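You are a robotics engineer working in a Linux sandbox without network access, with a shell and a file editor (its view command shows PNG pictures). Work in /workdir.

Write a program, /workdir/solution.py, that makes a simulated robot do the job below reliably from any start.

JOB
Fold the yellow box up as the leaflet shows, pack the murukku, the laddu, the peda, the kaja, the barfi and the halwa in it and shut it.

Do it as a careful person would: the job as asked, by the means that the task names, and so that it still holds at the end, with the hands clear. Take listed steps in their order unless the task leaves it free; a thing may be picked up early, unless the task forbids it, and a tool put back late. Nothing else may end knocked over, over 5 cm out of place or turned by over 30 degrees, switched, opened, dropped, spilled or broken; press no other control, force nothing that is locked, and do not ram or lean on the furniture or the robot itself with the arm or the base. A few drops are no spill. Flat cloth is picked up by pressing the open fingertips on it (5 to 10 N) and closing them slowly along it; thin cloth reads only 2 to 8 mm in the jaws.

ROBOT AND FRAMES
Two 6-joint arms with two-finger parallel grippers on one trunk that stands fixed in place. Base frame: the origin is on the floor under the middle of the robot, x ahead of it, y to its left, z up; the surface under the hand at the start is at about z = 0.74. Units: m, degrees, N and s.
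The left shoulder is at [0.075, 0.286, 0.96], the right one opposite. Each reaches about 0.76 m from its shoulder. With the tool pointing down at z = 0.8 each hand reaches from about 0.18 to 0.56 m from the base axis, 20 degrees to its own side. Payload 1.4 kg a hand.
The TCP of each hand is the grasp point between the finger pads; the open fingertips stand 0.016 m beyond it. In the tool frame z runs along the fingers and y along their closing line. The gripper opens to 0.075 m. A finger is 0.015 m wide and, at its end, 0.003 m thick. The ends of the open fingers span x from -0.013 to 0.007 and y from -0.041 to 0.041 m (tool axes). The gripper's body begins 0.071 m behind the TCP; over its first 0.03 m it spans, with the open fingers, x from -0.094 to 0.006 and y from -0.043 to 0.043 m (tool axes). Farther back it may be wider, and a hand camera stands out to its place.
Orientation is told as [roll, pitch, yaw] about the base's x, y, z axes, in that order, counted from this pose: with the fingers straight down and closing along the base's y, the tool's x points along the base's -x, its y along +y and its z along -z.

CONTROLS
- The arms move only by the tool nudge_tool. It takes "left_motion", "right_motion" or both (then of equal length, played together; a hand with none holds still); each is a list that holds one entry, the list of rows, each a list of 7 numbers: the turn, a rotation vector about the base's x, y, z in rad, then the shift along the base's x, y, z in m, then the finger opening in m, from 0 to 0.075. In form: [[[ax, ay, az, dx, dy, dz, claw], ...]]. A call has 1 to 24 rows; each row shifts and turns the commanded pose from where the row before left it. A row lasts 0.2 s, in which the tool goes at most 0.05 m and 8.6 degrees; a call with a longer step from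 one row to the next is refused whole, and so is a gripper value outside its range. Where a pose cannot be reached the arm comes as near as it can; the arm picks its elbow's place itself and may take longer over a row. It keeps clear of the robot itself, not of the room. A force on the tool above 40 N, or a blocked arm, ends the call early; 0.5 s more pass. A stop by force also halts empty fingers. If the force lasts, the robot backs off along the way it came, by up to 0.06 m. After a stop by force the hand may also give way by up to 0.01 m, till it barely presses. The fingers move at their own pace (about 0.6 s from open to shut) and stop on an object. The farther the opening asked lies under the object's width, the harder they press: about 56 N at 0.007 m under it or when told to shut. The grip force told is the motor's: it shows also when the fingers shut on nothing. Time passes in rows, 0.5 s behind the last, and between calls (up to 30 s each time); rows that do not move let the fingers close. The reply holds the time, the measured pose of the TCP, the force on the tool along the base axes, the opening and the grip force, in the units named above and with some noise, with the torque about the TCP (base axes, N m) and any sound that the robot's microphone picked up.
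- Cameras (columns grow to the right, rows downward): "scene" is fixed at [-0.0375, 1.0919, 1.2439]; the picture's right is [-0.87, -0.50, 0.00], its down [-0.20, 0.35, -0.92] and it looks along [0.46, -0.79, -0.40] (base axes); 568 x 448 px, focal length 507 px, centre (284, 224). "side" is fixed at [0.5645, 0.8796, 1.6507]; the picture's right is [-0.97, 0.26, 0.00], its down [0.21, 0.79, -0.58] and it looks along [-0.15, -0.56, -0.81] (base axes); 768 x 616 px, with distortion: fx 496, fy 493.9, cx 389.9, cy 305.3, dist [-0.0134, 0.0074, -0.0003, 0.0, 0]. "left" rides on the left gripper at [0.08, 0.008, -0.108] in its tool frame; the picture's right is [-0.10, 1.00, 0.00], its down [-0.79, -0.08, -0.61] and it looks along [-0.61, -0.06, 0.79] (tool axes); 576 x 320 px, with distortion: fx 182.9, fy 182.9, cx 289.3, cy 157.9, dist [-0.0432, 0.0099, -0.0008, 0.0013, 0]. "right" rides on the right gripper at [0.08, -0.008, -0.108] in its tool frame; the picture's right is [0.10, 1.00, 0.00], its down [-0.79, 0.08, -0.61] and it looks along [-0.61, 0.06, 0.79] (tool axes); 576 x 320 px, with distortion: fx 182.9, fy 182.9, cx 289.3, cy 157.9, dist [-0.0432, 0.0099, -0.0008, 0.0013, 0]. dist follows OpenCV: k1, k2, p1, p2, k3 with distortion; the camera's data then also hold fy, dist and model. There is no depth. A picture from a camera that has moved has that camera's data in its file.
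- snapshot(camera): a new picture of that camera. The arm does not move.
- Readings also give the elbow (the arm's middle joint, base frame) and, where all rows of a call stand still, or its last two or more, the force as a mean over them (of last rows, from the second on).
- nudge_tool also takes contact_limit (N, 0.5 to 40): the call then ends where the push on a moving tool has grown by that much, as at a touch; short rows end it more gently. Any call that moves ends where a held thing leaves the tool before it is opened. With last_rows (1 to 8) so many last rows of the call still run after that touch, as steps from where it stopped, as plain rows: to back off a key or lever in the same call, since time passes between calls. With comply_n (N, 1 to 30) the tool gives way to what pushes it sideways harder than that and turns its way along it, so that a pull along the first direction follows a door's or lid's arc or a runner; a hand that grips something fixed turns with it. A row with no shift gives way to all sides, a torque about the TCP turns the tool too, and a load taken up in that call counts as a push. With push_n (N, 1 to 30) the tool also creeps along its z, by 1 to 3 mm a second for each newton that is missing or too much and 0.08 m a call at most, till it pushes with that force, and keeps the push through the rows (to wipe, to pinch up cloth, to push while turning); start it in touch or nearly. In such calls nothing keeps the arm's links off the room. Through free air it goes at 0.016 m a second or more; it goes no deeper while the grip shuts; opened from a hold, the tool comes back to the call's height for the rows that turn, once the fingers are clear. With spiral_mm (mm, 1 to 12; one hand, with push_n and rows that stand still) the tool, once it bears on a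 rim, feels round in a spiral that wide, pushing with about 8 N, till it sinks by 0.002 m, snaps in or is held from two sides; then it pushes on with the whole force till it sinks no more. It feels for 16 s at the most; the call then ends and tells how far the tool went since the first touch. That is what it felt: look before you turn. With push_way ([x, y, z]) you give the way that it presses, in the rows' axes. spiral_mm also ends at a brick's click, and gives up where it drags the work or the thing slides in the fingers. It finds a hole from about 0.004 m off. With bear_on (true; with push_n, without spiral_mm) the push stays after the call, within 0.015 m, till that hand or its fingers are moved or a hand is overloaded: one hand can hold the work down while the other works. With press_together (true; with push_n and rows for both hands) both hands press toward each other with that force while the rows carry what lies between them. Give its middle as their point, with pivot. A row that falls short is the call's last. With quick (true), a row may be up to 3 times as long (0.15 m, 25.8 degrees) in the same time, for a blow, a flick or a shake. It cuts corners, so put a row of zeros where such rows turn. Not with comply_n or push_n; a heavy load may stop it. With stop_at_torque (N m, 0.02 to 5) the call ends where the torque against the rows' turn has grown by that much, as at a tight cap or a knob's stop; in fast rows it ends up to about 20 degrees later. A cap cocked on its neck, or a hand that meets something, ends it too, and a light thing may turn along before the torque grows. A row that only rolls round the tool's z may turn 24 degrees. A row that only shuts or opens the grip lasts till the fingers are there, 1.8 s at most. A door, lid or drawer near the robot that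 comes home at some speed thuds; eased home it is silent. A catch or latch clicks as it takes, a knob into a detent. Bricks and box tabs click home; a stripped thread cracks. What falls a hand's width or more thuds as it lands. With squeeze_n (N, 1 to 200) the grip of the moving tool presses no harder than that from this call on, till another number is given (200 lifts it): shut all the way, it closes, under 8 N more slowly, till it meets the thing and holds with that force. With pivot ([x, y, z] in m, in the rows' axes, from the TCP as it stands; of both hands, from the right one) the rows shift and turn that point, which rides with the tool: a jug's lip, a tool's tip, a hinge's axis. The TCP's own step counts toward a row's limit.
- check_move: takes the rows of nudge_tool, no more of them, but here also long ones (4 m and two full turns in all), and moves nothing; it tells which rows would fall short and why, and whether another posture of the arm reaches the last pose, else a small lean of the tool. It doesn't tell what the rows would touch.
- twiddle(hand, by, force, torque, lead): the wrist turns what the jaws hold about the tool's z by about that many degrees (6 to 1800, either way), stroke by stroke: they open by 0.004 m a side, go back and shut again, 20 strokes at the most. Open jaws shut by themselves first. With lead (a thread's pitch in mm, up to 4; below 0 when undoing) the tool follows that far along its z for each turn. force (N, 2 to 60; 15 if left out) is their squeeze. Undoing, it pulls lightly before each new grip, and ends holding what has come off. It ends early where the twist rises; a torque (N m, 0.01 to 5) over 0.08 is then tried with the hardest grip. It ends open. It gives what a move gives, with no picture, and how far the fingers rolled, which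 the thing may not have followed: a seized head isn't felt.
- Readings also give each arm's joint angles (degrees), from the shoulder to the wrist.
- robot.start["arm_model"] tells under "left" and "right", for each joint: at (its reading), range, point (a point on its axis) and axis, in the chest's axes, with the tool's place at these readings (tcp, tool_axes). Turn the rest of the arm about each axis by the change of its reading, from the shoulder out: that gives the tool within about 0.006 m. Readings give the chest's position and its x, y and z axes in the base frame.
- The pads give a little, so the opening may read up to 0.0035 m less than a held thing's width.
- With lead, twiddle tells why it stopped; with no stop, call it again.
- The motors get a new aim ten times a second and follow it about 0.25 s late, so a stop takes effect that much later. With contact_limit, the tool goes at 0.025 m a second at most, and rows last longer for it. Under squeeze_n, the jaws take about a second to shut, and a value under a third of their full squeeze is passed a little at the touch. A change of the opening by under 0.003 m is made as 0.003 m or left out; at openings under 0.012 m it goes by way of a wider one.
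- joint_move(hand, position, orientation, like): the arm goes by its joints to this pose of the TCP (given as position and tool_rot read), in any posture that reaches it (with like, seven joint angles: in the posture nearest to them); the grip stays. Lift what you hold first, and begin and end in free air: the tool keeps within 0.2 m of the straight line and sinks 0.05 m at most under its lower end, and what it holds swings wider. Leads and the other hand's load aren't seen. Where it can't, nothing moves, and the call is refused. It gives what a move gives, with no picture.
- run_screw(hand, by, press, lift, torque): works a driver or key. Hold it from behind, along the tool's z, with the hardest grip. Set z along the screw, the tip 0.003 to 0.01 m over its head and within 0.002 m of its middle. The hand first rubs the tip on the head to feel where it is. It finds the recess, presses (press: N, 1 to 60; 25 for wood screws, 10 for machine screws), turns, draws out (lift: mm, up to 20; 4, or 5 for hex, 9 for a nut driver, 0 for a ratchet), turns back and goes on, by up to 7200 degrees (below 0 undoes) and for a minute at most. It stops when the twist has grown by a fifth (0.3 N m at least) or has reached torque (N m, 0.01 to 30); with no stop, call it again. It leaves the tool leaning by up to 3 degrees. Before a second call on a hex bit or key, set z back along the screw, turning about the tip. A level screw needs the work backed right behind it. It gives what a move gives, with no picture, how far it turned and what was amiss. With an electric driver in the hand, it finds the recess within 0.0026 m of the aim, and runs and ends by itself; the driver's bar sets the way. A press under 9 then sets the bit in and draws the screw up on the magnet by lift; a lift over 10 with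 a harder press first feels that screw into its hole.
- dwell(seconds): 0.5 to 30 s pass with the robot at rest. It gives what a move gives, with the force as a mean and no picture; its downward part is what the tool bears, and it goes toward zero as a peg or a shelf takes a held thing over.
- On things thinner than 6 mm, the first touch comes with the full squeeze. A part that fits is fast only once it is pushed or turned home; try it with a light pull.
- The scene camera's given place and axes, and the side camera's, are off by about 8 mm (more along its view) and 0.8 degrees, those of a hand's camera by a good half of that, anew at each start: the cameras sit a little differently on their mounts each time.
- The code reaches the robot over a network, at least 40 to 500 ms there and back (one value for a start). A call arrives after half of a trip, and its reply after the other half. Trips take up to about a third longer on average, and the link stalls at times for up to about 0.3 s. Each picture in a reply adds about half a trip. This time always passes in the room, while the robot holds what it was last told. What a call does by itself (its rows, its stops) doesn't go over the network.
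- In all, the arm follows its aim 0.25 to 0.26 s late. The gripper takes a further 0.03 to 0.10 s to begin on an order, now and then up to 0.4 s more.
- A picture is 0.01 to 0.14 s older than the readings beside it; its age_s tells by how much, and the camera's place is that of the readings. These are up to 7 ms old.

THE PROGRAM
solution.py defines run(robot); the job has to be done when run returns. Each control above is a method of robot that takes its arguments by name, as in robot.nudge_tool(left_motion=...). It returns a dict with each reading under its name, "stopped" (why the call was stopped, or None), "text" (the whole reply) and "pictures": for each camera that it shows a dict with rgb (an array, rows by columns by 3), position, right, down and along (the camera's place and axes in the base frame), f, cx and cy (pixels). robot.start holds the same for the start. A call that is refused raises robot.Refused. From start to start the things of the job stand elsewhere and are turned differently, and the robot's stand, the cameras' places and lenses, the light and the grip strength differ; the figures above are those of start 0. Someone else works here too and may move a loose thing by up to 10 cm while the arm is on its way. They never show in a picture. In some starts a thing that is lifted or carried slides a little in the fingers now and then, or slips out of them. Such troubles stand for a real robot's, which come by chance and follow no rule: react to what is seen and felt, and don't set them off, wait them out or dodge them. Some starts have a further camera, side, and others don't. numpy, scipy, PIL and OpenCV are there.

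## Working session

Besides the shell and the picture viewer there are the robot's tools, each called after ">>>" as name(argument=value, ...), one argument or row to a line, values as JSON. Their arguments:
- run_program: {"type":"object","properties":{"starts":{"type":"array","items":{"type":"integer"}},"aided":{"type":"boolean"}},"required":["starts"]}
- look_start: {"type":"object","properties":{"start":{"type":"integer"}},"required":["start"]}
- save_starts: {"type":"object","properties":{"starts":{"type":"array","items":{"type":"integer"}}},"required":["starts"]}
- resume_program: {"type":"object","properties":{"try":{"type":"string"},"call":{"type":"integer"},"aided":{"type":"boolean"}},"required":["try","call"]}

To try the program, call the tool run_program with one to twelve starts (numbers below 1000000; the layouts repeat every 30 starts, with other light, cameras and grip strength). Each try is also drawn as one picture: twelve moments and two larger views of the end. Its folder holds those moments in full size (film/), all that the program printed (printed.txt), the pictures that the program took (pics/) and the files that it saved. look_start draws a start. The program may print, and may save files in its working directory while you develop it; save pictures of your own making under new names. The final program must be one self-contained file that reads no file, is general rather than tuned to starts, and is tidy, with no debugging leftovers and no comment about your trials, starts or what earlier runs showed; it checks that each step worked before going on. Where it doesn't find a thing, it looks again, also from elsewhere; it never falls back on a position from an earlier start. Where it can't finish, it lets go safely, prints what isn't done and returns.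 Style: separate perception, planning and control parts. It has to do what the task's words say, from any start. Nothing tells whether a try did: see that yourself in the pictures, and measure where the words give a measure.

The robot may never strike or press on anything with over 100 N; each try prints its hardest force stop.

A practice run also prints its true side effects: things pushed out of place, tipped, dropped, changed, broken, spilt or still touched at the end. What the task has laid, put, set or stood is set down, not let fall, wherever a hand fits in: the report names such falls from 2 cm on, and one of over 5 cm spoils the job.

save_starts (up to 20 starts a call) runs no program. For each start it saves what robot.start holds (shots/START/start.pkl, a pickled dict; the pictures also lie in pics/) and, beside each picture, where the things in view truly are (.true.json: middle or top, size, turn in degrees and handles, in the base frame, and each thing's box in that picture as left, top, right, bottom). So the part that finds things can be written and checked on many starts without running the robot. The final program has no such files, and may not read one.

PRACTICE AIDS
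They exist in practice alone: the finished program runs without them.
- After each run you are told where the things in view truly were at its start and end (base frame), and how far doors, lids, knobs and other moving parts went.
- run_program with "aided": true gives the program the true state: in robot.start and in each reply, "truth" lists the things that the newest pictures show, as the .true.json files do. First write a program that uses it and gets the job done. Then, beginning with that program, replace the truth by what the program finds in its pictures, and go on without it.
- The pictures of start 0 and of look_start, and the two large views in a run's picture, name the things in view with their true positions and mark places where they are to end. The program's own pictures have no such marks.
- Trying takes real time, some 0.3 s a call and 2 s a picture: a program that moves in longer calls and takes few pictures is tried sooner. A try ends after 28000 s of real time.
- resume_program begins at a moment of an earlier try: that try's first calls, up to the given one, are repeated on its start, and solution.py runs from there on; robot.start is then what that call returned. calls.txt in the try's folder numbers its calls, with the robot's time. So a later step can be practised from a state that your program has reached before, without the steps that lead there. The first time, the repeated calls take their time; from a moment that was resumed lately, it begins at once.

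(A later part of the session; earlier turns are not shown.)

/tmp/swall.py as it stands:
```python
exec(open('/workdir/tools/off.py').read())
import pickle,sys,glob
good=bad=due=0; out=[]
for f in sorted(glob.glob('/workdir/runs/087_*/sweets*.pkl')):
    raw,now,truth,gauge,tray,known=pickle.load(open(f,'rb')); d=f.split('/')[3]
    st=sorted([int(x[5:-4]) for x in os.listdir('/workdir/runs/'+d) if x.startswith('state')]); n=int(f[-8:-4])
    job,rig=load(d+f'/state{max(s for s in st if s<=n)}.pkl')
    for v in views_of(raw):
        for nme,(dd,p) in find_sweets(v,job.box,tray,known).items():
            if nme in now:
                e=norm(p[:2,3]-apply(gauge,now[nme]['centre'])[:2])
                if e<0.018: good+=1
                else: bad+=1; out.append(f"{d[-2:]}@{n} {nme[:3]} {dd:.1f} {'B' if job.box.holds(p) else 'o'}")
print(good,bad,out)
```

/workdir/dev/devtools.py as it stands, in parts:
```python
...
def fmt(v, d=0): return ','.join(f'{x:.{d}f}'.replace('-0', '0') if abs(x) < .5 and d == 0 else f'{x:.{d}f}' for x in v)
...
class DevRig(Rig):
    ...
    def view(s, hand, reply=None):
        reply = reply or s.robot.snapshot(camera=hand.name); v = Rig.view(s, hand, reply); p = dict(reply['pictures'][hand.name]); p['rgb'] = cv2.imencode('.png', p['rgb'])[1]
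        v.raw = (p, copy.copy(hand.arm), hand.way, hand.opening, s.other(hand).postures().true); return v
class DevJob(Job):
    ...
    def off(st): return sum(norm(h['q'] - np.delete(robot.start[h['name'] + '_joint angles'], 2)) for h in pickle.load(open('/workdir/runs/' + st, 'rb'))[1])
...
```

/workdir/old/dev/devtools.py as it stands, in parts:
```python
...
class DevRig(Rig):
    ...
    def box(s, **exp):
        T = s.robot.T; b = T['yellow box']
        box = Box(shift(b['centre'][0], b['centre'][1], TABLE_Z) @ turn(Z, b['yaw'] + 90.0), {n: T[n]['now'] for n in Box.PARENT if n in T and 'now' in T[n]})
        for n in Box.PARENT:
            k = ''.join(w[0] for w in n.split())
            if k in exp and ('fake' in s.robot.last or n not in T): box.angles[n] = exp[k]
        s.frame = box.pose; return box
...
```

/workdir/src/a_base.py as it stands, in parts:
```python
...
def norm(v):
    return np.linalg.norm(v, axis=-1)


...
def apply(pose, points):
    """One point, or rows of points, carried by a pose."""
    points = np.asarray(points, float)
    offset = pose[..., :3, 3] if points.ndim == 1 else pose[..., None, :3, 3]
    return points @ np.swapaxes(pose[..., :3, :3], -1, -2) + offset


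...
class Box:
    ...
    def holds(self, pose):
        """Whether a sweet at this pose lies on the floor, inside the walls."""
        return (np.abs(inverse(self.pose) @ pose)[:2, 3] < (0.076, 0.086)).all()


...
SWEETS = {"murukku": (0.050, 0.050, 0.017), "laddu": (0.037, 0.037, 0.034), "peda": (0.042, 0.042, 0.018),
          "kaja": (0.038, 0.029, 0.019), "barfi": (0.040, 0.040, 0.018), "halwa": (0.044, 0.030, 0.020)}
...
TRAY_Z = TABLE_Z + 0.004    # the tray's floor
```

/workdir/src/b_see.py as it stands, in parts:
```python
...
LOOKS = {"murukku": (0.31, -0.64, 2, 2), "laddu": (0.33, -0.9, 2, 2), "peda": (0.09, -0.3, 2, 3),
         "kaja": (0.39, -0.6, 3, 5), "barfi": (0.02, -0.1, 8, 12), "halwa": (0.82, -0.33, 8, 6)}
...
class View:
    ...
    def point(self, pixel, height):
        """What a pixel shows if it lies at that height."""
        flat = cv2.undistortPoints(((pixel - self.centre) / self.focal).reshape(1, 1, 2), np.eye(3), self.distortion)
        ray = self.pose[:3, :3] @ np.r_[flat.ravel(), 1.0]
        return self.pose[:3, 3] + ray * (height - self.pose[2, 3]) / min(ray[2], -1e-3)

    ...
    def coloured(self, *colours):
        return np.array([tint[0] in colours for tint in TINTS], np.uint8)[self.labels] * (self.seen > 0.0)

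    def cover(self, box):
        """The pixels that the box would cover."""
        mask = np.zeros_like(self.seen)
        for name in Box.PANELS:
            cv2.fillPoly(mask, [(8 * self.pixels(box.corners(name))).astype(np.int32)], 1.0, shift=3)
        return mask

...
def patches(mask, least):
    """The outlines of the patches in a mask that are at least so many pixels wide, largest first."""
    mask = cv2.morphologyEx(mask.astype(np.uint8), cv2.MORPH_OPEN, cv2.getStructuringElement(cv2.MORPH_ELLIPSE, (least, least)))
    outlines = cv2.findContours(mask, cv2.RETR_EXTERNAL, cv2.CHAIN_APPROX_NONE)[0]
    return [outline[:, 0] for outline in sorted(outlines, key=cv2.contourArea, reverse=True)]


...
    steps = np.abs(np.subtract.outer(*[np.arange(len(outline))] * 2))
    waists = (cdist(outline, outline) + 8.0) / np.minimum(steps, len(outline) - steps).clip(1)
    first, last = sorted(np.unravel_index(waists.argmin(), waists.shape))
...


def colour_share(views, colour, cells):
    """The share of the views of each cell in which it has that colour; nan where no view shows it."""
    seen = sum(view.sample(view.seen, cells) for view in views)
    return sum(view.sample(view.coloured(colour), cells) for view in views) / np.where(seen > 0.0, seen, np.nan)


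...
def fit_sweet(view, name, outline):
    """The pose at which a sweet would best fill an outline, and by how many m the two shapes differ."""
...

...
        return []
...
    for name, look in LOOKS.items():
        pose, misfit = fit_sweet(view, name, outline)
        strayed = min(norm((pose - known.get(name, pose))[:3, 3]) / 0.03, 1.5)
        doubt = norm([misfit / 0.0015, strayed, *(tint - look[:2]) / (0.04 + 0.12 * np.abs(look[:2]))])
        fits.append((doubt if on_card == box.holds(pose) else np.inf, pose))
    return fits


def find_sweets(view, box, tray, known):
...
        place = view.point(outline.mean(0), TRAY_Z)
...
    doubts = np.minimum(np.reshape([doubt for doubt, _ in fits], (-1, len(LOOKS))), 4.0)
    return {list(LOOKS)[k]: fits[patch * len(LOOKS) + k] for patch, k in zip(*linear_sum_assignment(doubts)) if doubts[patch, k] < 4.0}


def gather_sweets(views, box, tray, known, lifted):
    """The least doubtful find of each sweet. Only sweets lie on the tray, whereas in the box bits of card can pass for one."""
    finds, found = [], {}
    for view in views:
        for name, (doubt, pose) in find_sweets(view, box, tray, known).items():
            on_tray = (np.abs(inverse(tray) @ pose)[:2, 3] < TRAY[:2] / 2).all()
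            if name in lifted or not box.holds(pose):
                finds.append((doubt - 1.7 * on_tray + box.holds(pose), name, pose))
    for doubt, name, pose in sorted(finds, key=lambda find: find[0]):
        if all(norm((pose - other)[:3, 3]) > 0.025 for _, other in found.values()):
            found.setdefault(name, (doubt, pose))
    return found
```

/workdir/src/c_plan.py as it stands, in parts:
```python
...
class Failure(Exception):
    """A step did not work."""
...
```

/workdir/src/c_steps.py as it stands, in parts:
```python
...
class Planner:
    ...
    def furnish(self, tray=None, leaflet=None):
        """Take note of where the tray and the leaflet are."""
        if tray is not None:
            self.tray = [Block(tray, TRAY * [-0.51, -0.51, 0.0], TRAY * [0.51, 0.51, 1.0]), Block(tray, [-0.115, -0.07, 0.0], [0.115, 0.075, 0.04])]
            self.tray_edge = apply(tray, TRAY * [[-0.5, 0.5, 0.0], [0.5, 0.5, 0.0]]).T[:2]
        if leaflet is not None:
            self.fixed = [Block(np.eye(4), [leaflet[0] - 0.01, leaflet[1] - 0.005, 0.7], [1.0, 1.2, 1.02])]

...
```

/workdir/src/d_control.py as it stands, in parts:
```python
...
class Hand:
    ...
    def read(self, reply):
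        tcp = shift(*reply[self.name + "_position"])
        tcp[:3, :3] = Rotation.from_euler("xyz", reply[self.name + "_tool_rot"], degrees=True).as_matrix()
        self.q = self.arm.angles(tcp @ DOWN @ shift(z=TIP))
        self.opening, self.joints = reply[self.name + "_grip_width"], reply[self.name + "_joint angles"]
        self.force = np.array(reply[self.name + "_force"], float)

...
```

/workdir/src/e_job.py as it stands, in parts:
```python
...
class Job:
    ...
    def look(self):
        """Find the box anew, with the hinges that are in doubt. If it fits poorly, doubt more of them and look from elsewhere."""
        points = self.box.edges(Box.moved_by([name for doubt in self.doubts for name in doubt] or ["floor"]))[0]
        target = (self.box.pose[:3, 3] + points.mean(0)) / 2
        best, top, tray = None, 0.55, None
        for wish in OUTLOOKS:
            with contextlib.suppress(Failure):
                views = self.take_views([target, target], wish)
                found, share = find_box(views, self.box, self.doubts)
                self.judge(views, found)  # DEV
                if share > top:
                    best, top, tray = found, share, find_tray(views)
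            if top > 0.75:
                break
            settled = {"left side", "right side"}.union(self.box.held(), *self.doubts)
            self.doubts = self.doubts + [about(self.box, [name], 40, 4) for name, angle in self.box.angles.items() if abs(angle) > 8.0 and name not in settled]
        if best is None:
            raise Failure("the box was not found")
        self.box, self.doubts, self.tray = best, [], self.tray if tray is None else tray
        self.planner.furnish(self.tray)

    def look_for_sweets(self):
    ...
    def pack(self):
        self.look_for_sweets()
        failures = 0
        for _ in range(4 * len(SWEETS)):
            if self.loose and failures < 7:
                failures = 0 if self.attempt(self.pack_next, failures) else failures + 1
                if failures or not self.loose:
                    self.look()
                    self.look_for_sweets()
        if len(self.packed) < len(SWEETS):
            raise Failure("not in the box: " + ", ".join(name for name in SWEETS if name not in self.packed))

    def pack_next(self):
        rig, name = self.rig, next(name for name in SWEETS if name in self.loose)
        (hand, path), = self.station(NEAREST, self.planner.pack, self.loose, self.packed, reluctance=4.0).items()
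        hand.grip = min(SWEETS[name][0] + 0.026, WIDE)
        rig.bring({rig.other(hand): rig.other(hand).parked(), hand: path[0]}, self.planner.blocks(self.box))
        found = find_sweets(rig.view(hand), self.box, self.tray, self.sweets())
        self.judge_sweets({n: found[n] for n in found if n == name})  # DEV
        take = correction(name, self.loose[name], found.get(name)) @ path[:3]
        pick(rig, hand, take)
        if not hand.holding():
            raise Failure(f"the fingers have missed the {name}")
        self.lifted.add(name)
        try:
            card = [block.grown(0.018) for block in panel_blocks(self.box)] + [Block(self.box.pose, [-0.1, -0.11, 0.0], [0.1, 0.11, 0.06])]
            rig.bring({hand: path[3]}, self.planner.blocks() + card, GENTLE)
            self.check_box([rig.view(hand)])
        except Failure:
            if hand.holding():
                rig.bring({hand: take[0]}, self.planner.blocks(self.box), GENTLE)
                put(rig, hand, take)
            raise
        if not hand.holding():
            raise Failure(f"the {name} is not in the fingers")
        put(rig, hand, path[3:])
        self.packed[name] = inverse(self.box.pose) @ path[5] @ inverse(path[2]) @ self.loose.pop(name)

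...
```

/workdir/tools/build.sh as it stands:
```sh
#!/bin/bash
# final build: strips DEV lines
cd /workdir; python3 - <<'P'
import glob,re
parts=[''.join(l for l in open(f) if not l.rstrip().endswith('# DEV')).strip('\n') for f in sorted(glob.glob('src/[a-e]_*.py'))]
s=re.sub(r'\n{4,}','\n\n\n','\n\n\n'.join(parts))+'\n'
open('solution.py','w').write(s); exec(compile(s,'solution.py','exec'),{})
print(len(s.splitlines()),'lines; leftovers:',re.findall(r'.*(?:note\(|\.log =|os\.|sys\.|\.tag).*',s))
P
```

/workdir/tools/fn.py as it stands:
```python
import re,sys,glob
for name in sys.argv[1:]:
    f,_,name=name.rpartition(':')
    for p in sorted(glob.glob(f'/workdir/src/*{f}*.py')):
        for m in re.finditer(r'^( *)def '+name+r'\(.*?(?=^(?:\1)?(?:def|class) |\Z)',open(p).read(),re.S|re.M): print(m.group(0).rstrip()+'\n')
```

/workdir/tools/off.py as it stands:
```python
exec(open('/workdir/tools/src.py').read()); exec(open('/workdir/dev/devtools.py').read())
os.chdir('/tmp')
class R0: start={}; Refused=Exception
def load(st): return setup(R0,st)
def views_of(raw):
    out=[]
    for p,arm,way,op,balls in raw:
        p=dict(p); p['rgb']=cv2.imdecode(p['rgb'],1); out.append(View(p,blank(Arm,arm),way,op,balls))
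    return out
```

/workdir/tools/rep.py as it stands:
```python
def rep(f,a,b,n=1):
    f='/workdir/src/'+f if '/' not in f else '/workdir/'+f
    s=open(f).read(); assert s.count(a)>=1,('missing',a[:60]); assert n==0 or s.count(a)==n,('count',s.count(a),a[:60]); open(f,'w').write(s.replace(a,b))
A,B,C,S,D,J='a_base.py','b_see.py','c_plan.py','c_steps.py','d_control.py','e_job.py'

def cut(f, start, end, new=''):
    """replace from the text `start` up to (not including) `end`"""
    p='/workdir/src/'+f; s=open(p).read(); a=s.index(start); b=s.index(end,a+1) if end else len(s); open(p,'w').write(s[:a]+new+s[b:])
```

View /workdir/view/a.png

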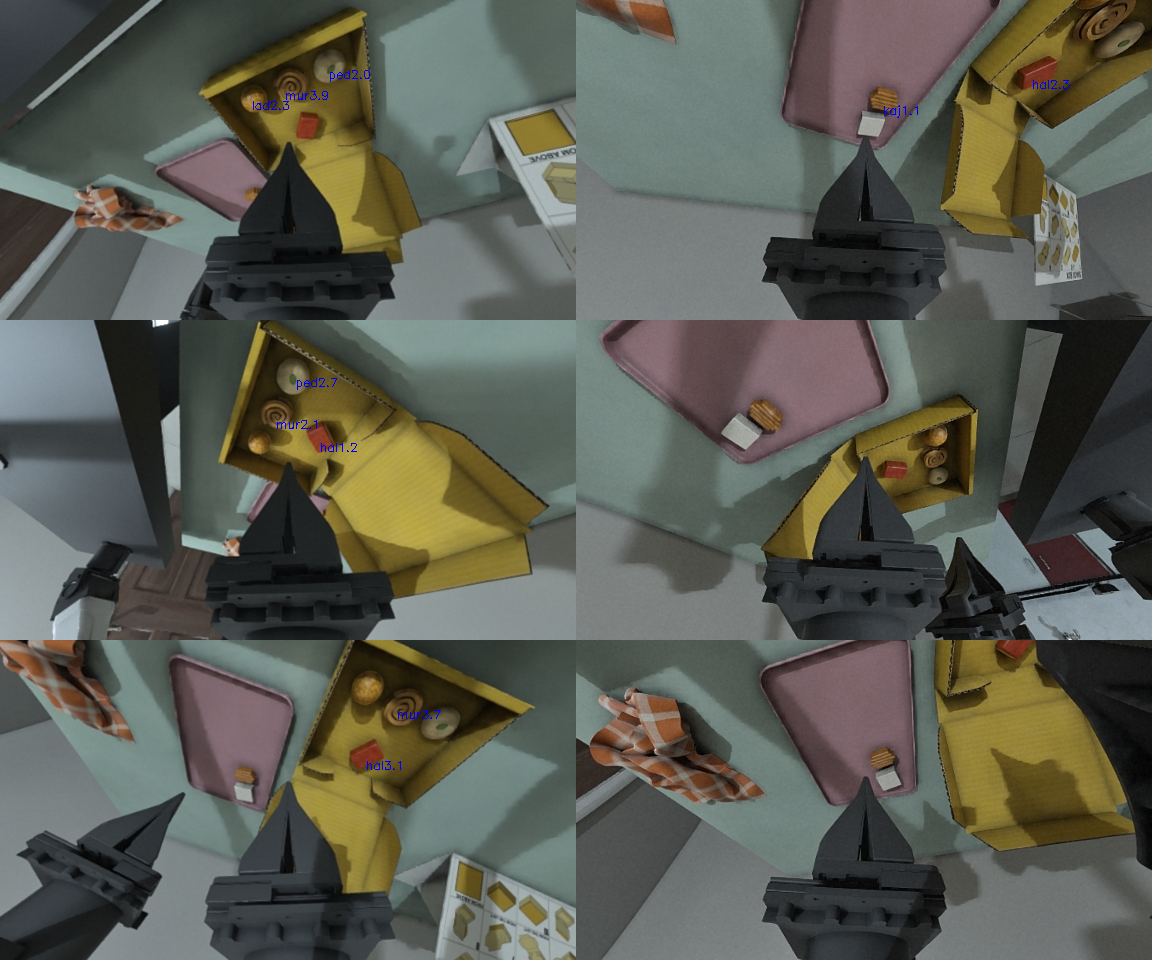

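```bash
cd /workdir && python3 - <<'E'
exec(open('/workdir/tools/rep.py').read())
cut(B,'def parted(','def colour_share(','''def halves(outline):
    """An outline cut in two at its waist, as between two things that touch; nothing if it has no waist."""
    steps = np.abs(np.subtract.outer(*[np.arange(len(outline))] * 2))
    waists = (cdist(outline, outline) + 8.0) / np.minimum(steps, len(outline) - steps).clip(1)
    first, last = sorted(np.unravel_index(waists.argmin(), waists.shape))
    return [outline[first:last + 1], np.r_[outline[last:], outline[:first + 1]]] if waists.min() < 0.47 else []


''')
cut(B,'def find_sweets(','def gather_sweets(','''def match_sweets(view, outline, box, known):
    """For each sweet, how doubtful it is that the outline shows it, and its pose. Known poses help to tell them apart."""
    inside = cv2.erode(cv2.fillPoly(np.zeros_like(view.seen), [outline], 1.0), np.ones((5, 5), np.uint8)) > 0.0
    if not (inside.any() and cv2.erode(view.seen, np.ones((3, 3), np.uint8))[outline[:, 1], outline[:, 0]].all()):
        return []
    tint, on_card, fits = np.median(view.tint[inside], 0), view.cover(box)[inside].mean() > 0.6, []
    for name, look in LOOKS.items():
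        pose, misfit = fit_sweet(view, name, outline)
        strayed = min(norm((pose - known.get(name, pose))[:3, 3]) / 0.03, 1.5)
        doubt = norm([misfit / 0.0015, strayed, *(tint - look[:2]) / (0.04 + 0.12 * np.abs(look[:2]))])
        fits.append((doubt if on_card == box.holds(pose) else np.inf, pose))
    return fits


def find_sweets(view, box, tray, known):
    """The sweets that a picture shows whole: how doubtful each is, and its pose."""
    outlines, fits = patches(cv2.morphologyEx(view.coloured("brown", "cream", "white", "red"), cv2.MORPH_CLOSE, np.ones((3, 3), np.uint8)), 7), []
    while outlines:
        outline = outlines.pop()
        place = view.point(outline.mean(0), TRAY_Z)
        if len(outline) < 700 and norm(place - view.pose[:3, 3]) < 0.5 and place[1] > tray[1, 3] - 0.17:
            whole = match_sweets(view, outline, box, known)
            parts = [] if any(doubt < 2.8 for doubt, _ in whole) else halves(outline)
            outlines += parts
            fits += [] if parts else whole
    doubts = np.minimum(np.reshape([doubt for doubt, _ in fits], (-1, len(LOOKS))), 4.0)
    return {list(LOOKS)[k]: fits[patch * len(LOOKS) + k] for patch, k in zip(*linear_sum_assignment(doubts)) if doubts[patch, k] < 4.0}


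''')
E
grep -c "^def colour_share" src/b_see.py; time python3 /tmp/swall.py | cut -c1-1500; python3 - <<'E'
exec(open('/workdir/tools/off.py').read())
for n in (454,457,460,464,481,484,487,491):
    raw,now,truth,gauge,tray,known=pickle.load(open(f'/workdir/runs/087_start64/sweets{n:04d}.pkl','rb'))
    job,rig=load('087_start64/state450.pkl')
    print(n,[{k[:3]:(round(d,1),fmt((p[:2,3]-apply(gauge,now[k]['centre'])[:2])*1000)) for k,(d,p) in find_sweets(v,job.box,tray,known).items() if k in('kaja','barfi')} for v in views_of(raw)])
E
grep -n "    def pack" -A48 src/c_steps.py
```

```text
1
262 30 ['62@403 lad 1.9 B', '62@403 kaj 3.5 o', '62@406 lad 2.3 B', '62@471 kaj 3.7 B', '64@415 lad 1.8 B', '64@460 lad 3.8 B', '64@464 lad 2.5 B', '64@464 mur 3.8 B', '66@408 lad 3.6 B', '69@377 kaj 3.7 B', '69@377 lad 3.5 B', '69@377 lad 2.1 B', '69@411 lad 3.1 B', '69@414 lad 3.7 B', '69@414 lad 2.6 B', '72@406 lad 2.3 B', '73@416 lad 3.1 B', '73@416 lad 2.3 B', '73@476 kaj 3.9 B', '73@476 lad 2.6 B', '75@471 ped 3.2 o', '75@477 lad 2.6 B', '75@541 ped 3.2 o', '75@541 lad 1.9 B', '75@541 kaj 3.7 B', '80@407 lad 3.5 o', '80@410 lad 3.9 B', '80@410 lad 3.6 B', '80@467 kaj 2.9 B', '80@467 lad 2.8 B']
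454 [{'kaj': (1.7, '1,-5')}, {}]
457 [{}, {'kaj': (1.7, '-1,-3')}]
460 [{}, {'kaj': (1.9, '2,-3'), 'bar': (0.7, '-1,-3')}]
464 [{}, {'kaj': (1.8, '0,-3'), 'bar': (0.9, '-4,-4')}]
481 [{}, {}]
484 [{}, {'kaj': (1.1, '-1,-4')}]
487 [{}, {'kaj': (1.3, '2,-3'), 'bar': (0.8, '-1,-4')}]
491 [{}, {'kaj': (1.2, '1,-2')}]
384:    def pack(self, box, loose, packed):
385-        """Share the free spots out among the loose sweets and give the plan for the first of them."""
386-        waiting, sweets = [name for name in SWEETS if name in loose], loose | {name: box.pose @ pose for name, pose in packed.items()}
387-        spots = apply(box.pose, free_spots(packed))
388-        scores, plans = np.full((len(waiting), len(spots)), -100.0), {}
389-        for (k, name), hand in itertools.product(enumerate(waiting), self.hands):
390-            options, numbers = transfers(hand, name, sweets[name], spots, self.fixed + panel_blocks(box) + sweet_blocks(sweets, waiting[:k + 1]))
391-            for spot, best in zip(*np.unique(numbers, return_index=True)):
392-                if options.scores[best] > scores[k, spot]:
393-                    scores[k, spot], plans[k, spot] = options.scores[best], {hand: options.paths[best]}
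394-        spot = linear_sum_assignment(scores, maximize=True)[1][0]
395-        note('pack', waiting[0], spot, scores[linear_sum_assignment(scores, maximize=True)])  # DEV
396-        if (0, spot) not in plans:
397-            raise Failure("no hand has room to pack the " + waiting[0])
398-        return plans[0, spot]
399-
400-    def lower_lid(self, box):
401-        first, last = grid((12, 20, 28, 36), (4, 12, 20))
402-        options = []
403-        for hand in self.hands:
404-            stroke, course = wing_stroke(box, hand.side, first[:, None], last[:, None])
405-            blocks = self.blocks(course, (hand.name + " wing", hand.name + " side", "lid"))
406-            options.append(Options(hand, stroke.poses, 1.0 + stroke.poses[:, :, 2, 2].mean(1), blocks, 0.0, stroke.forces + 6.0 * stroke.ways))
407-        return best_pair([options], "lower the lid")
408-
409-    def tuck_in(self, box):
410-        """One hand stands behind the box as a stop while the other tucks the flap in."""
411-        ahead, left, yaw, across = (column[:, None] for column in grid((25, 32), (-12, 0, 12), (-90, 90), (-0.04, 0.0, 0.04)))
412-        stroke = tuck_stroke(box, ahead, left, yaw, across)
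413-        costs = (np.abs(left) / 60 + 3.0 * np.abs(across) + (32 - ahead) / 70)[:, 0]
414-        back = box.pose[:3, 0]
415-        axes = box.pose @ leaning(*grid((0, 8, 16), (-25, -12, 0, 12, 25), (-60, -30, 0, 30, 60)))
416-        stops = placed(axes, apply(box.pose, [0.089, 0.0, 0.03]) + np.maximum(bulge(axes, -back), bulge(axes, -back, 0.024)) * back)
417-        stops = np.stack([shift(*(0.012 * back)) @ stops, stops], 1)
418-        return best_pair([(Options(worker, stroke.poses, costs, self.blocks(), stroke.grips, stroke.forces),
419-                           Options(helper, stops, 1.0 + axes[:, 2, 2], self.blocks())) for worker, helper in self.pairs], "tuck the flap in")
420-
421-    def press_lid(self, box):
422-        """Both hands press on the shut lid's front corners, where the flap and the wings stiffen it."""
423-        options = []
424-        for hand in self.hands:
425-            poses, costs = press_poses(box.pose @ shift(z=0.05), [(-0.062, 0.06 * hand.side), (-0.05, 0.075 * hand.side)])
426-            options.append(Options(hand, poses[:, None], costs, self.blocks(), force=-7.0 * Z))
427-        return best_pair([options], "press the lid")
428-
429-
real	0m15.898s
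user	0m15.714s
sys	0m0.160s
```

```bash
cd /workdir && python3 - <<'E'
exec(open('/workdir/tools/rep.py').read())
rep(J,'''        self.box, self.doubts, self.tray = best, [], self.tray if tray is None else tray
        self.planner.furnish(self.tray)
''','''        self.box, self.doubts = best, []
        if tray is not None and norm((tray - self.tray)[:3, 3]) > 0.03:
            self.tray = tray
            self.planner.furnish(tray)
''')
rep(J,'''            if self.loose and failures < 7:''','''            if len(self.packed) < len(SWEETS) and failures < 7:''')
rep(J,'''        rig, name = self.rig, next(name for name in SWEETS if name in self.loose)
''','''        rig, name = self.rig, next(name for name in SWEETS if name not in self.packed)
        if name not in self.loose:
            raise Failure(f"the {name} was not found")
''')
E
python3 tools/fn.py furnish; grep -n "def furnish" -A22 src/c_steps.py; cp -r src old/ctx18a; tools/build.sh
```

```text
    def furnish(self, tray=None, leaflet=None):
        """Take note of where the tray and the leaflet are."""
        if tray is not None:
            self.tray = [Block(tray, TRAY * [-0.51, -0.51, 0.0], TRAY * [0.51, 0.51, 1.0]), Block(tray, [-0.115, -0.07, 0.0], [0.115, 0.075, 0.04])]
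            self.tray_edge = apply(tray, TRAY * [[-0.5, 0.5, 0.0], [0.5, 0.5, 0.0]]).T[:2]
        if leaflet is not None:
            self.fixed = [Block(np.eye(4), [leaflet[0] - 0.01, leaflet[1] - 0.005, 0.7], [1.0, 1.2, 1.02])]

229:    def furnish(self, tray=None, leaflet=None):
230-        """Take note of where the tray and the leaflet are."""
231-        if tray is not None:
232-            self.tray = [Block(tray, TRAY * [-0.51, -0.51, 0.0], TRAY * [0.51, 0.51, 1.0]), Block(tray, [-0.115, -0.07, 0.0], [0.115, 0.075, 0.04])]
233-            self.tray_edge = apply(tray, TRAY * [[-0.5, 0.5, 0.0], [0.5, 0.5, 0.0]]).T[:2]
234-        if leaflet is not None:
235-            self.fixed = [Block(np.eye(4), [leaflet[0] - 0.01, leaflet[1] - 0.005, 0.7], [1.0, 1.2, 1.02])]
236-
237-    def blocks(self, box=None, without=()):
238-        return self.fixed + self.tray + (panel_blocks(box, without) if box else [])
239-
240-    def places(self, box, x, reluctance):
241-        """Poses for the box about this far ahead and just clear of the tray, best first. Its own pose is among them."""
242-        def gaps(poses):
243-            shape = Box(poses, box.angles if box.angles["left side"] > 60.0 else {})
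244-            balls = np.pad(shape.edges(slice(None, None, 3))[0], ((0, 0), (0, 0), (0, 1)))
245-            beside = np.where(balls[..., 2] < TABLE_Z + 0.045, balls[..., 1] - np.interp(balls[..., 0], *self.tray_edge), 1.0)
246-            return np.min([beside] + [block.gaps(balls) for block in self.fixed], (0, 2))
247-
248-        ys, rated = np.arange(0.0, 0.4, 0.004), []
249-        for ahead, yaw in itertools.product((0.0, -0.015, 0.015, -0.03, 0.03), (0.0, 5.0, -10.0, 10.0)):
250-            poses = shift(x + ahead, ys, TABLE_Z) @ turn(Z, yaw)
251-            rated += list(poses[gaps(poses) > 0.026][:13:6])
2277 lines; leftovers: []
```

>>> run_program(
  starts=[90,91,92,93,94,95,96,97,98,99,100,101],
)

```text
start 90: the program ran to its end; ended at 1103 s after 515 calls; force stops 0; side effects: none; picture: runs/091_start90/film.png
truly, at the start (base frame, m): yellow box middle [0.322, 0.145, 0.741], turned -96.0 degrees; murukku middle [0.346, -0.096, 0.753], turned -106.0 degrees; yellow box inside top [0.323, 0.144, 0.743], turned -96.0 degrees; laddu middle [0.344, -0.186, 0.761], turned -99.0 degrees; peda middle [0.432, -0.097, 0.753], turned -92.0 degrees; kaja middle [0.43, -0.187, 0.753], turned -85.0 degrees; barfi middle [0.518, -0.099, 0.753], turned -78.0 degrees; halwa middle [0.516, -0.189, 0.754], turned -71.0 degrees; yellow box front wall middle [0.21, 0.156, 0.741], turned to -0.0 degrees (shut 90.0, open 0.0); yellow box right side middle [0.309, 0.023, 0.741], turned to 0.0 degrees (shut 90.0, open 0.0); pink tray middle [0.431, -0.142, 0.747], turned -91.0 degrees; yellow box back wall middle [0.433, 0.133, 0.741], turned to -0.0 degrees (shut 90.0, open 0.0); yellow box wall top middle [0.181, 0.159, 0.741], turned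 to -0.0 degrees (shut 90.0, open 0.0); yellow box left side middle [0.334, 0.266, 0.741], turned to 0.0 degrees (shut 90.0, open 0.0); yellow box right front ear middle [0.197, 0.035, 0.741], turned to -0.0 degrees (shut 90.0, open 0.0); yellow box inner wall middle [0.153, 0.162, 0.741], turned to -0.0 degrees (shut 90.0, open 0.0)
truly, at the end (base frame, m): yellow box middle [0.323, 0.076, 0.741], turned -93.0 degrees; murukku middle [0.363, 0.075, 0.752], turned -91.0 degrees; yellow box inside top [0.325, 0.076, 0.743], turned -93.0 degrees; laddu middle [0.284, 0.024, 0.76], turned -69.0 degrees; peda middle [0.362, 0.127, 0.752], turned -65.0 degrees; kaja middle [0.356, 0.02, 0.752], turned -65.0 degrees; barfi middle [0.295, 0.131, 0.752], turned -66.0 degrees; halwa middle [0.288, 0.079, 0.753], turned -47.0 degrees; dishcloth middle [0.356, -0.447, 0.759], its own corners [[0.314, -0.424, 0.741], [0.311, -0.503, 0.747], [0.453, -0.494, 0.742], [0.5, -0.372, 0.741]], 27% lying open; yellow box left side middle [0.328, 0.172, 0.767], turned to 91.0 degrees (shut 90.0, open 0.0); yellow box left lid wing middle [0.332, 0.168, 0.769], turned to 88.1 degrees (shut 90.0, open 0.0); yellow box left front ear middle [0.244, 0.147, 0.767], turned to 89.6 degrees (shut 90.0, open 0.0); yellow box left back ear middle [0.41, 0.139, 0.767], turned to 89.6 degrees (shut 90.0, open 0.0); yellow box wall top middle [0.24, 0.081, 0.793], turned to 80.9 degrees (shut 90.0, open 0.0); pink tray middle [0.429, -0.143, 0.747], turned -91.0 degrees; yellow box lid middle [0.329, 0.076, 0.789], turned to 93.5 degrees (shut 90.0, open 0.0)
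truly, parts that move: yellow box front wall turns from 90 (shut) to 0 (open) degrees: -0 at the start, -0 to 90.6 on the way, 89.5 at the end; yellow box right side turns from 90 (shut) to 0 (open) degrees: 0 at the start, 0 to 158.6 on the way, 90.7 at the end; yellow box back wall turns from 90 (shut) to 0 (open) degrees: -0 at the start, -0 to 90.5 on the way, 88.6 at the end; yellow box wall top turns from 90 (shut) to 0 (open) degrees: -0 at the start, -0.1 to 97.6 on the way, 80.9 at the end; yellow box left side turns from 90 (shut) to 0 (open) degrees: 0 at the start, 0 to 155.2 on the way, 91 at the end; yellow box right front ear turns from 90 (shut) to 0 (open) degrees: -0 at the start, -69.4 to 159.3 on the way, 89.6 at the end; yellow box inner wall turns from 90 (shut) to 0 (open) degrees: -0 at the start, -0 to 108.4 on the way, 98.2 at the end; yellow box left front ear turns from 90 (shut) to 0 (open) degrees: -0 at the start, -57.9 to 163 on the way, 89.6 at the end
The box is folded, packed and shut.

start 91: the program ran to its end; ended at 1249 s after 573 calls; force stops 0; side effects: none; picture: runs/091_start91/film.png
truly, at the start (base frame, m): yellow box middle [0.296, 0.237, 0.741], turned -68.0 degrees; murukku middle [0.344, 0.005, 0.753], turned -105.0 degrees; yellow box inside top [0.298, 0.238, 0.743], turned -68.0 degrees; laddu middle [0.344, -0.085, 0.761], turned -98.0 degrees; peda middle [0.43, 0.005, 0.753], turned -91.0 degrees; kaja middle [0.43, -0.085, 0.753], turned -84.0 degrees; barfi middle [0.516, 0.005, 0.753], turned -77.0 degrees; halwa middle [0.516, -0.085, 0.754], turned -70.0 degrees; yellow box back wall middle [0.401, 0.278, 0.741], turned to -0.0 degrees (shut 90.0, open 0.0); yellow box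 left back ear middle [0.355, 0.392, 0.741], turned to 0.0 degrees (shut 90.0, open 0.0); dishcloth middle [0.356, -0.347, 0.759], its own corners [[0.315, -0.324, 0.741], [0.311, -0.403, 0.747], [0.453, -0.394, 0.742], [0.5, -0.271, 0.741]], 27% lying open; yellow box right back ear middle [0.445, 0.165, 0.741], turned to 0.0 degrees (shut 90.0, open 0.0); yellow box lid middle [0.5, 0.318, 0.741], turned to 0.0 degrees (shut 90.0, open 0.0); yellow box left side middle [0.251, 0.351, 0.741], turned to 0.0 degrees (shut 90.0, open 0.0); yellow box right side middle [0.341, 0.123, 0.741], turned to 0.0 degrees (shut 90.0, open 0.0); yellow box left lid wing middle [0.462, 0.423, 0.741], turned to 0.0 degrees (shut 90.0, open 0.0)
truly, at the end (base frame, m): yellow box middle [0.337, 0.19, 0.741], turned -96.0 degrees; murukku middle [0.378, 0.186, 0.752], turned -78.0 degrees; yellow box inside top [0.339, 0.19, 0.743], turned -96.0 degrees; laddu middle [0.388, 0.244, 0.76], turned -98.0 degrees; peda middle [0.311, 0.245, 0.752], turned -62.0 degrees; kaja middle [0.374, 0.131, 0.752], turned -71.0 degrees; barfi middle [0.309, 0.193, 0.752], turned -76.0 degrees; halwa middle [0.298, 0.138, 0.753], turned 3.0 degrees; yellow box left side middle [0.348, 0.286, 0.767], turned to 89.9 degrees (shut 90.0, open 0.0); yellow box left lid wing middle [0.35, 0.282, 0.769], turned to 88.0 degrees (shut 90.0, open 0.0); dishcloth middle [0.356, -0.347, 0.759], its own corners [[0.315, -0.324, 0.741], [0.311, -0.403, 0.747], [0.453, -0.394, 0.742], [0.5, -0.271, 0.741]], 27% lying open; yellow box left front ear middle [0.262, 0.266, 0.767], turned to 89.6 degrees (shut 90.0, open 0.0); yellow box wall top middle [0.254, 0.199, 0.793], turned to 81.4 degrees (shut 90.0,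 open 0.0); yellow box lid middle [0.342, 0.189, 0.789], turned to 92.5 degrees (shut 90.0, open 0.0); yellow box inner wall middle [0.258, 0.199, 0.768], turned to 97.7 degrees (shut 90.0, open 0.0); yellow box front wall middle [0.251, 0.2, 0.767], turned to 89.5 degrees (shut 90.0, open 0.0)
truly, parts that move: yellow box back wall turns from 90 (shut) to 0 (open) degrees: -0 at the start, -0 to 90.5 on the way, 89.9 at the end; yellow box left back ear turns from 90 (shut) to 0 (open) degrees: 0 at the start, -62 to 158.1 on the way, 89.6 at the end; yellow box right back ear turns from 90 (shut) to 0 (open) degrees: 0 at the start, -71.3 to 148.8 on the way, 89.6 at the end; yellow box lid turns from 90 (shut) to 0 (open) degrees: 0 at the start, -0.8 to 92.5 on the way, 92.5 at the end; yellow box left side turns from 90 (shut) to 0 (open) degrees: 0 at the start, 0 to 156.3 on the way, 89.9 at the end; yellow box right side turns from 90 (shut) to 0 (open) degrees: 0 at the start, 0 to 158.8 on the way, 90 at the end; yellow box left lid wing turns from 90 (shut) to 0 (open) degrees: 0 at the start, 0 to 105.8 on the way, 88 at the end; yellow box front wall turns from 90 (shut) to 0 (open) degrees: -0 at the start, -0 to 90.5 on the way, 89.5 at the end
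Trying again: row 20 (row 20: joint 4 at its end (1 is at the shoulder); short by 0.007 m and 3.0 degrees)
Trying again: row 10 (row 10: the arm would meet the other arm; short by 0.014 m and 0.0 degrees)
Trying again: stopped in row 4 (left hand): the arm was blocked; the commanded pose is now the measured one
Trying again: row 1 (row 1: the arm can't take that pose from this posture; short by 0.0 m and 4.0 degrees)
The box is folded, packed and shut.

start 92: the program ran to its end; ended at 1136 s after 495 calls; force stops 0; side effects: none; picture: runs/091_start92/film.png
truly, at the start (base frame, m): yellow box middle [0.44, 0.181, 0.741], turned -91.0 degrees; murukku middle [0.446, -0.048, 0.753], turned -103.0 degrees; yellow box inside top [0.442, 0.181, 0.743], turned -91.0 degrees; laddu middle [0.448, -0.138, 0.761], turned -96.0 degrees; peda middle [0.531, -0.045, 0.753], turned -89.0 degrees; kaja middle [0.534, -0.135, 0.753], turned -82.0 degrees; barfi middle [0.617, -0.043, 0.753], turned -75.0 degrees; halwa middle [0.62, -0.133, 0.754], turned -68.0 degrees; yellow box wall top middle [0.299, 0.184, 0.741], turned to -0.0 degrees (shut 90.0, open 0.0); yellow box inner wall middle [0.271, 0.184, 0.741], turned to -0.0 degrees (shut 90.0, open 0.0); yellow box front wall middle [0.328, 0.183, 0.741], turned to -0.0 degrees (shut 90.0, open 0.0); yellow box right front ear middle [0.325, 0.061, 0.741], turned to -0.0 degrees (shut 90.0, open 0.0); yellow box left front ear middle [0.33, 0.305, 0.741], turned to -0.0 degrees (shut 90.0, open 0.0); yellow box right side middle [0.437, 0.058, 0.741], turned to 0.0 degrees (shut 90.0, open 0.0); pink tray middle [0.533, -0.09, 0.747], turned -88.0 degrees; yellow box left side middle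 [0.443, 0.303, 0.741], turned to 0.0 degrees (shut 90.0, open 0.0)
truly, at the end (base frame, m): yellow box middle [0.306, 0.145, 0.741], turned -95.0 degrees; murukku middle [0.349, 0.138, 0.752], turned -69.0 degrees; yellow box inside top [0.308, 0.145, 0.743], turned -95.0 degrees; laddu middle [0.336, 0.09, 0.76], turned -47.0 degrees; peda middle [0.278, 0.198, 0.752], turned -55.0 degrees; kaja middle [0.266, 0.09, 0.752], turned -83.0 degrees; barfi middle [0.272, 0.146, 0.752], turned 1.0 degrees; halwa middle [0.35, 0.195, 0.753], turned -24.0 degrees; yellow box left side middle [0.315, 0.241, 0.767], turned to 90.0 degrees (shut 90.0, open 0.0); yellow box left lid wing middle [0.317, 0.237, 0.769], turned to 88.0 degrees (shut 90.0, open 0.0); yellow box left front ear middle [0.229, 0.22, 0.767], turned to 89.6 degrees (shut 90.0, open 0.0); dishcloth middle [0.456, -0.397, 0.759], its own corners [[0.414, -0.374, 0.741], [0.411, -0.453, 0.747], [0.553, -0.444, 0.742], [0.6, -0.322, 0.741]], 27% lying open; yellow box left back ear middle [0.395, 0.206, 0.767], turned to 89.7 degrees (shut 90.0, open 0.0); yellow box wall top middle [0.223, 0.153, 0.793], turned to 80.2 degrees (shut 90.0, open 0.0); yellow box lid middle [0.311, 0.145, 0.789], turned to 92.2 degrees (shut 90.0, open 0.0); yellow box inner wall middle [0.227, 0.152, 0.769], turned to 98.9 degrees (shut 90.0, open 0.0)
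truly, parts that move: yellow box wall top turns from 90 (shut) to 0 (open) degrees: -0 at the start, -0 to 97.9 on the way, 80.2 at the end; yellow box inner wall turns from 90 (shut) to 0 (open) degrees: -0 at the start, -0 to 108.5 on the way, 98.9 at the end; yellow box front wall turns from 90 (shut) to 0 (open) degrees: -0 at the start, -0 to 90.7 on the way, 89.5 at the end; yellow box right front ear turns from 90 (shut) to 0 (open) degrees: -0 at the start, -74.2 to 171.4 on the way, 89.6 at the end; yellow box left front ear turns from 90 (shut) to 0 (open) degrees: -0 at the start, -69.2 to 171.1 on the way, 89.6 at the end; yellow box right side turns from 90 (shut) to 0 (open) degrees: 0 at the start, 0 to 160 on the way, 90 at the end; yellow box left side turns from 90 (shut) to 0 (open) degrees: 0 at the start, 0 to 158.3 on the way, 90 at the end; yellow box right back ear turns from 90 (shut) to 0 (open) degrees: 0 at the start, -74.2 to 172 on the way, 90 at the end
The box is folded, packed and shut.

start 93: the program ran to its end; ended at 1200 s after 519 calls; force stops 0; side effects: none; picture: runs/091_start93/film.png
truly, at the start (base frame, m): yellow box middle [0.392, 0.19, 0.741], turned -76.0 degrees; murukku middle [0.463, -0.043, 0.753], turned -106.0 degrees; yellow box inside top [0.394, 0.191, 0.743], turned -76.0 degrees; laddu middle [0.461, -0.133, 0.761], turned -99.0 degrees; peda middle [0.549, -0.045, 0.753], turned -92.0 degrees; kaja middle [0.547, -0.135, 0.753], turned -85.0 degrees; barfi middle [0.635, -0.047, 0.753], turned -78.0 degrees; halwa middle [0.633, -0.137, 0.754], turned -71.0 degrees; yellow box front wall middle [0.283, 0.163, 0.741], turned to -0.0 degrees (shut 90.0, open 0.0); yellow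 box right front ear middle [0.313, 0.044, 0.741], turned to -0.0 degrees (shut 90.0, open 0.0); yellow box wall top middle [0.255, 0.156, 0.741], turned to -0.0 degrees (shut 90.0, open 0.0); yellow box inner wall middle [0.228, 0.149, 0.741], turned to -0.0 degrees (shut 90.0, open 0.0); yellow box right side middle [0.422, 0.072, 0.741], turned to 0.0 degrees (shut 90.0, open 0.0); yellow box left front ear middle [0.253, 0.281, 0.741], turned to -0.0 degrees (shut 90.0, open 0.0); yellow box left side middle [0.362, 0.309, 0.741], turned to 0.0 degrees (shut 90.0, open 0.0); yellow box back wall middle [0.501, 0.218, 0.741], turned to -0.0 degrees (shut 90.0, open 0.0)
truly, at the end (base frame, m): yellow box middle [0.317, 0.129, 0.741], turned -94.0 degrees; murukku middle [0.357, 0.184, 0.752], turned -118.0 degrees; yellow box inside top [0.318, 0.129, 0.743], turned -94.0 degrees; peda middle [0.286, 0.129, 0.752], turned -80.0 degrees; kaja middle [0.288, 0.186, 0.752], turned -64.0 degrees; barfi middle [0.357, 0.129, 0.752], turned -11.0 degrees; halwa middle [0.285, 0.078, 0.753], turned -8.0 degrees; yellow box left side middle [0.322, 0.225, 0.767], turned to 90.3 degrees (shut 90.0, open 0.0); yellow box left lid wing middle [0.326, 0.221, 0.769], turned to 88.0 degrees (shut 90.0, open 0.0); yellow box left front ear middle [0.237, 0.201, 0.767], turned to 89.6 degrees (shut 90.0, open 0.0); dishcloth middle [0.456, -0.397, 0.759], its own corners [[0.414, -0.374, 0.741], [0.411, -0.453, 0.747], [0.553, -0.444, 0.742], [0.6, -0.322, 0.741]], 27% lying open; yellow box left back ear middle [0.404, 0.191, 0.767], turned to 89.5 degrees (shut 90.0, open 0.0); yellow box wall top middle [0.233, 0.134, 0.793], turned to 79.4 degrees (shut 90.0, open 0.0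); yellow box lid middle [0.323, 0.129, 0.789], turned to 93.5 degrees (shut 90.0, open 0.0); yellow box inner wall middle [0.237, 0.134, 0.769], turned to 99.7 degrees (shut 90.0, open 0.0); yellow box front wall middle [0.23, 0.134, 0.767], turned to 89.5 degrees (shut 90.0, open 0.0)
truly, parts that move: yellow box front wall turns from 90 (shut) to 0 (open) degrees: -0 at the start, -0 to 90.6 on the way, 89.5 at the end; yellow box right front ear turns from 90 (shut) to 0 (open) degrees: -0 at the start, -71.3 to 162.5 on the way, 89.6 at the end; yellow box wall top turns from 90 (shut) to 0 (open) degrees: -0 at the start, -0 to 98.4 on the way, 79.4 at the end; yellow box inner wall turns from 90 (shut) to 0 (open) degrees: -0 at the start, -0 to 105.8 on the way, 99.7 at the end; yellow box right side turns from 90 (shut) to 0 (open) degrees: 0 at the start, 0 to 159.1 on the way, 90.4 at the end; yellow box left front ear turns from 90 (shut) to 0 (open) degrees: -0 at the start, -68 to 169.5 on the way, 89.6 at the end; yellow box left side turns from 90 (shut) to 0 (open) degrees: 0 at the start, 0 to 158.2 on the way, 90.3 at the end; yellow box back wall turns from 90 (shut) to 0 (open) degrees: -0 at the start, -0.2 to 90.5 on the way, 88.7 at the end
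Trying again: stopped in row 7 (right hand): the held thing left the tool; the commanded pose is now the measured one
Trying again: the box is not where it was
The box is folded, packed and shut.

start 94: the program ran to its end; ended at 1207 s after 577 calls; force stops 0; side effects: none; picture: runs/091_start94/film.png
truly, at the start (base frame, m): yellow box middle [0.367, 0.193, 0.741], turned -80.0 degrees; murukku middle [0.394, -0.044, 0.753], turned -106.0 degrees; yellow box inside top [0.369, 0.193, 0.743], turned -80.0 degrees; laddu middle [0.392, -0.134, 0.761], turned -99.0 degrees; peda middle [0.48, -0.046, 0.753], turned -92.0 degrees; kaja middle [0.478, -0.136, 0.753], turned -85.0 degrees; barfi middle [0.566, -0.048, 0.753], turned -78.0 degrees; halwa middle [0.564, -0.138, 0.754], turned -71.0 degrees; yellow box right front ear middle [0.279, 0.053, 0.741], turned to -0.0 degrees (shut 90.0, open 0.0); yellow box right side middle [0.389, 0.073, 0.741], turned to 0.0 degrees (shut 90.0, open 0.0); yellow box front wall middle [0.257, 0.173, 0.741], turned to -0.0 degrees (shut 90.0, open 0.0); yellow box wall top middle [0.228, 0.167, 0.741], turned to -0.0 degrees (shut 90.0, open 0.0); dishcloth middle [0.406, -0.396, 0.759], its own corners [[0.365, -0.374, 0.741], [0.361, -0.453, 0.747], [0.503, -0.444, 0.742], [0.55, -0.321, 0.741]], 27% lying open; yellow box inner wall middle [0.2, 0.162, 0.741], turned to -0.0 degrees (shut 90.0, open 0.0); yellow box right back ear middle [0.499, 0.093, 0.741], turned to 0.0 degrees (shut 90.0, open 0.0); yellow box back wall middle [0.478, 0.214, 0.741], turned to -0.0 degrees (shut 90.0, open 0.0)
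truly, at the end (base frame, m): yellow box middle [0.339, 0.117, 0.741], turned -95.0 degrees; murukku middle [0.377, 0.116, 0.752], turned -92.0 degrees; yellow box inside top [0.341, 0.117, 0.743], turned -95.0 degrees; laddu middle [0.307, 0.068, 0.76], turned -68.0 degrees; peda middle [0.313, 0.176, 0.752], turned -45.0 degrees; kaja middle [0.377, 0.06, 0.752], turned -51.0 degrees; barfi middle [0.319, 0.118, 0.752], turned -87.0 degrees; halwa middle [0.387, 0.167, 0.753], turned -35.0 degrees; dishcloth middle [0.406, -0.396, 0.759], its own corners [[0.365, -0.374, 0.741], [0.361, -0.453, 0.747], [0.503, -0.444, 0.742], [0.55, -0.321, 0.741]], 27% lying open; yellow box left side middle [0.348, 0.213, 0.767], turned to 90.4 degrees (shut 90.0, open 0.0); yellow box left lid wing middle [0.352, 0.209, 0.769], turned to 88.0 degrees (shut 90.0, open 0.0); yellow box left front ear middle [0.263, 0.192, 0.767], turned to 89.6 degrees (shut 90.0, open 0.0); yellow box wall top middle [0.256, 0.125, 0.793], turned to 81.0 degrees (shut 90.0, open 0.0); yellow box left back ear middle [0.429, 0.177, 0.767], turned to 89.5 degrees (shut 90.0, open 0.0); yellow box lid middle [0.346, 0.117, 0.789], turned to 94.0 degrees (shut 90.0, open 0.0); yellow box inner wall middle [0.26, 0.125, 0.768], turned to 98.1 degrees (shut 90.0, open 0.0)
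truly, parts that move: yellow box right front ear turns from 90 (shut) to 0 (open) degrees: -0 at the start, -71.7 to 162.2 on the way, 89.6 at the end; yellow box right side turns from 90 (shut) to 0 (open) degrees: 0 at the start, 0 to 159.1 on the way, 90.6 at the end; yellow box front wall turns from 90 (shut) to 0 (open) degrees: -0 at the start, -0 to 90.5 on the way, 89.5 at the end; yellow box wall top turns from 90 (shut) to 0 (open) degrees: -0 at the start, -0 to 98.5 on the way, 81 at the end; yellow box inner wall turns from 90 (shut) to 0 (open) degrees: -0 at the start, -0 to 108.2 on the way, 98.1 at the end; yellow box right back ear turns from 90 (shut) to 0 (open) degrees: 0 at the start, -71.7 to 172 on the way, 89.9 at the end; yellow box back wall turns from 90 (shut) to 0 (open) degrees: -0 at the start, -0.2 to 90.5 on the way, 88.3 at the end; yellow box left side turns from 90 (shut) to 0 (open) degrees: 0 at the start, 0 to 158.5 on the way, 90.4 at the end
Trying again: the box is not where it was
Trying again: the fingers have missed the kaja
Trying again: the barfi is not where it was
Trying again: the barfi is not where it was
Trying again: the barfi is not where it was
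Trying again: the barfi is not where it was
Trying again: the barfi is not where it was
The box is folded, packed and shut.

start 95: the program ran to its end; ended at 1080 s after 507 calls; force stops 0; side effects: none; picture: runs/091_start95/film.png
truly, at the start (base frame, m): yellow box middle [0.417, 0.126, 0.741], turned -90.0 degrees; murukku middle [0.394, -0.095, 0.753], turned -105.0 degrees; yellow box inside top [0.419, 0.126, 0.743], turned -90.0 degrees; laddu middle [0.394, -0.185, 0.761], turned -98.0 degrees; peda middle [0.48, -0.095, 0.753], turned -91.0 degrees; kaja middle [0.48, -0.185, 0.753], turned -84.0 degrees; barfi middle [0.566, -0.095, 0.753], turned -77.0 degrees; halwa middle [0.566, -0.185, 0.754], turned -70.0 degrees; yellow box wall top middle [0.276, 0.125, 0.741], turned to -0.0 degrees (shut 90.0, open 0.0); yellow box inner wall middle [0.247, 0.125, 0.741], turned to -0.0 degrees (shut 90.0, open 0.0); yellow box front wall middle [0.305, 0.125, 0.741], turned to -0.0 degrees (shut 90.0, open 0.0); yellow box right front ear middle [0.305, 0.003, 0.741], turned to -0.0 degrees (shut 90.0, open 0.0); yellow box right side middle [0.418, 0.004, 0.741], turned to 0.0 degrees (shut 90.0, open 0.0); yellow box left front ear middle [0.304, 0.247, 0.741], turned to -0.0 degrees (shut 90.0, open 0.0); dishcloth middle [0.406, -0.447, 0.759], its own corners [[0.364, -0.424, 0.741], [0.361, -0.503, 0.747], [0.503, -0.494, 0.742], [0.55, -0.372, 0.741]], 27% lying open; yellow box left side middle [0.416, 0.248, 0.741], turned to 0.0 degrees (shut 90.0, open 0.0)
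truly, at the end (base frame, m): yellow box middle [0.331, 0.086, 0.741], turned -91.0 degrees; murukku middle [0.298, 0.089, 0.752], turned -79.0 degrees; yellow box inside top [0.333, 0.086, 0.743], turned -91.0 degrees; laddu middle [0.295, 0.04, 0.76], turned -62.0 degrees; peda middle [0.299, 0.143, 0.752], turned -63.0 degrees; kaja middle [0.37, 0.032, 0.752], turned -53.0 degrees; barfi middle [0.371, 0.085, 0.752], turned -49.0 degrees; halwa middle [0.37, 0.144, 0.753], turned -31.0 degrees; dishcloth middle [0.406, -0.447, 0.759], its own corners [[0.364, -0.424, 0.741], [0.361, -0.503, 0.747], [0.503, -0.494, 0.742], [0.55, -0.372, 0.741]], 27% lying open; yellow box left side middle [0.333, 0.182, 0.767], turned to 90.1 degrees (shut 90.0, open 0.0); yellow box left lid wing middle [0.336, 0.179, 0.769], turned to 88.0 degrees (shut 90.0, open 0.0); yellow box left front ear middle [0.249, 0.154, 0.767], turned to 89.6 degrees (shut 90.0, open 0.0); yellow box left back ear middle [0.416, 0.153, 0.767], turned to 89.6 degrees (shut 90.0, open 0.0); yellow box wall top middle [0.248, 0.087, 0.793], turned to 81.0 degrees (shut 90.0, open 0.0); yellow box lid middle [0.337, 0.086, 0.789], turned to 92.7 degrees (shut 90.0, open 0.0); yellow box inner wall middle [0.252, 0.087, 0.768], turned to 98.1 degrees (shut 90.0, open 0.0)
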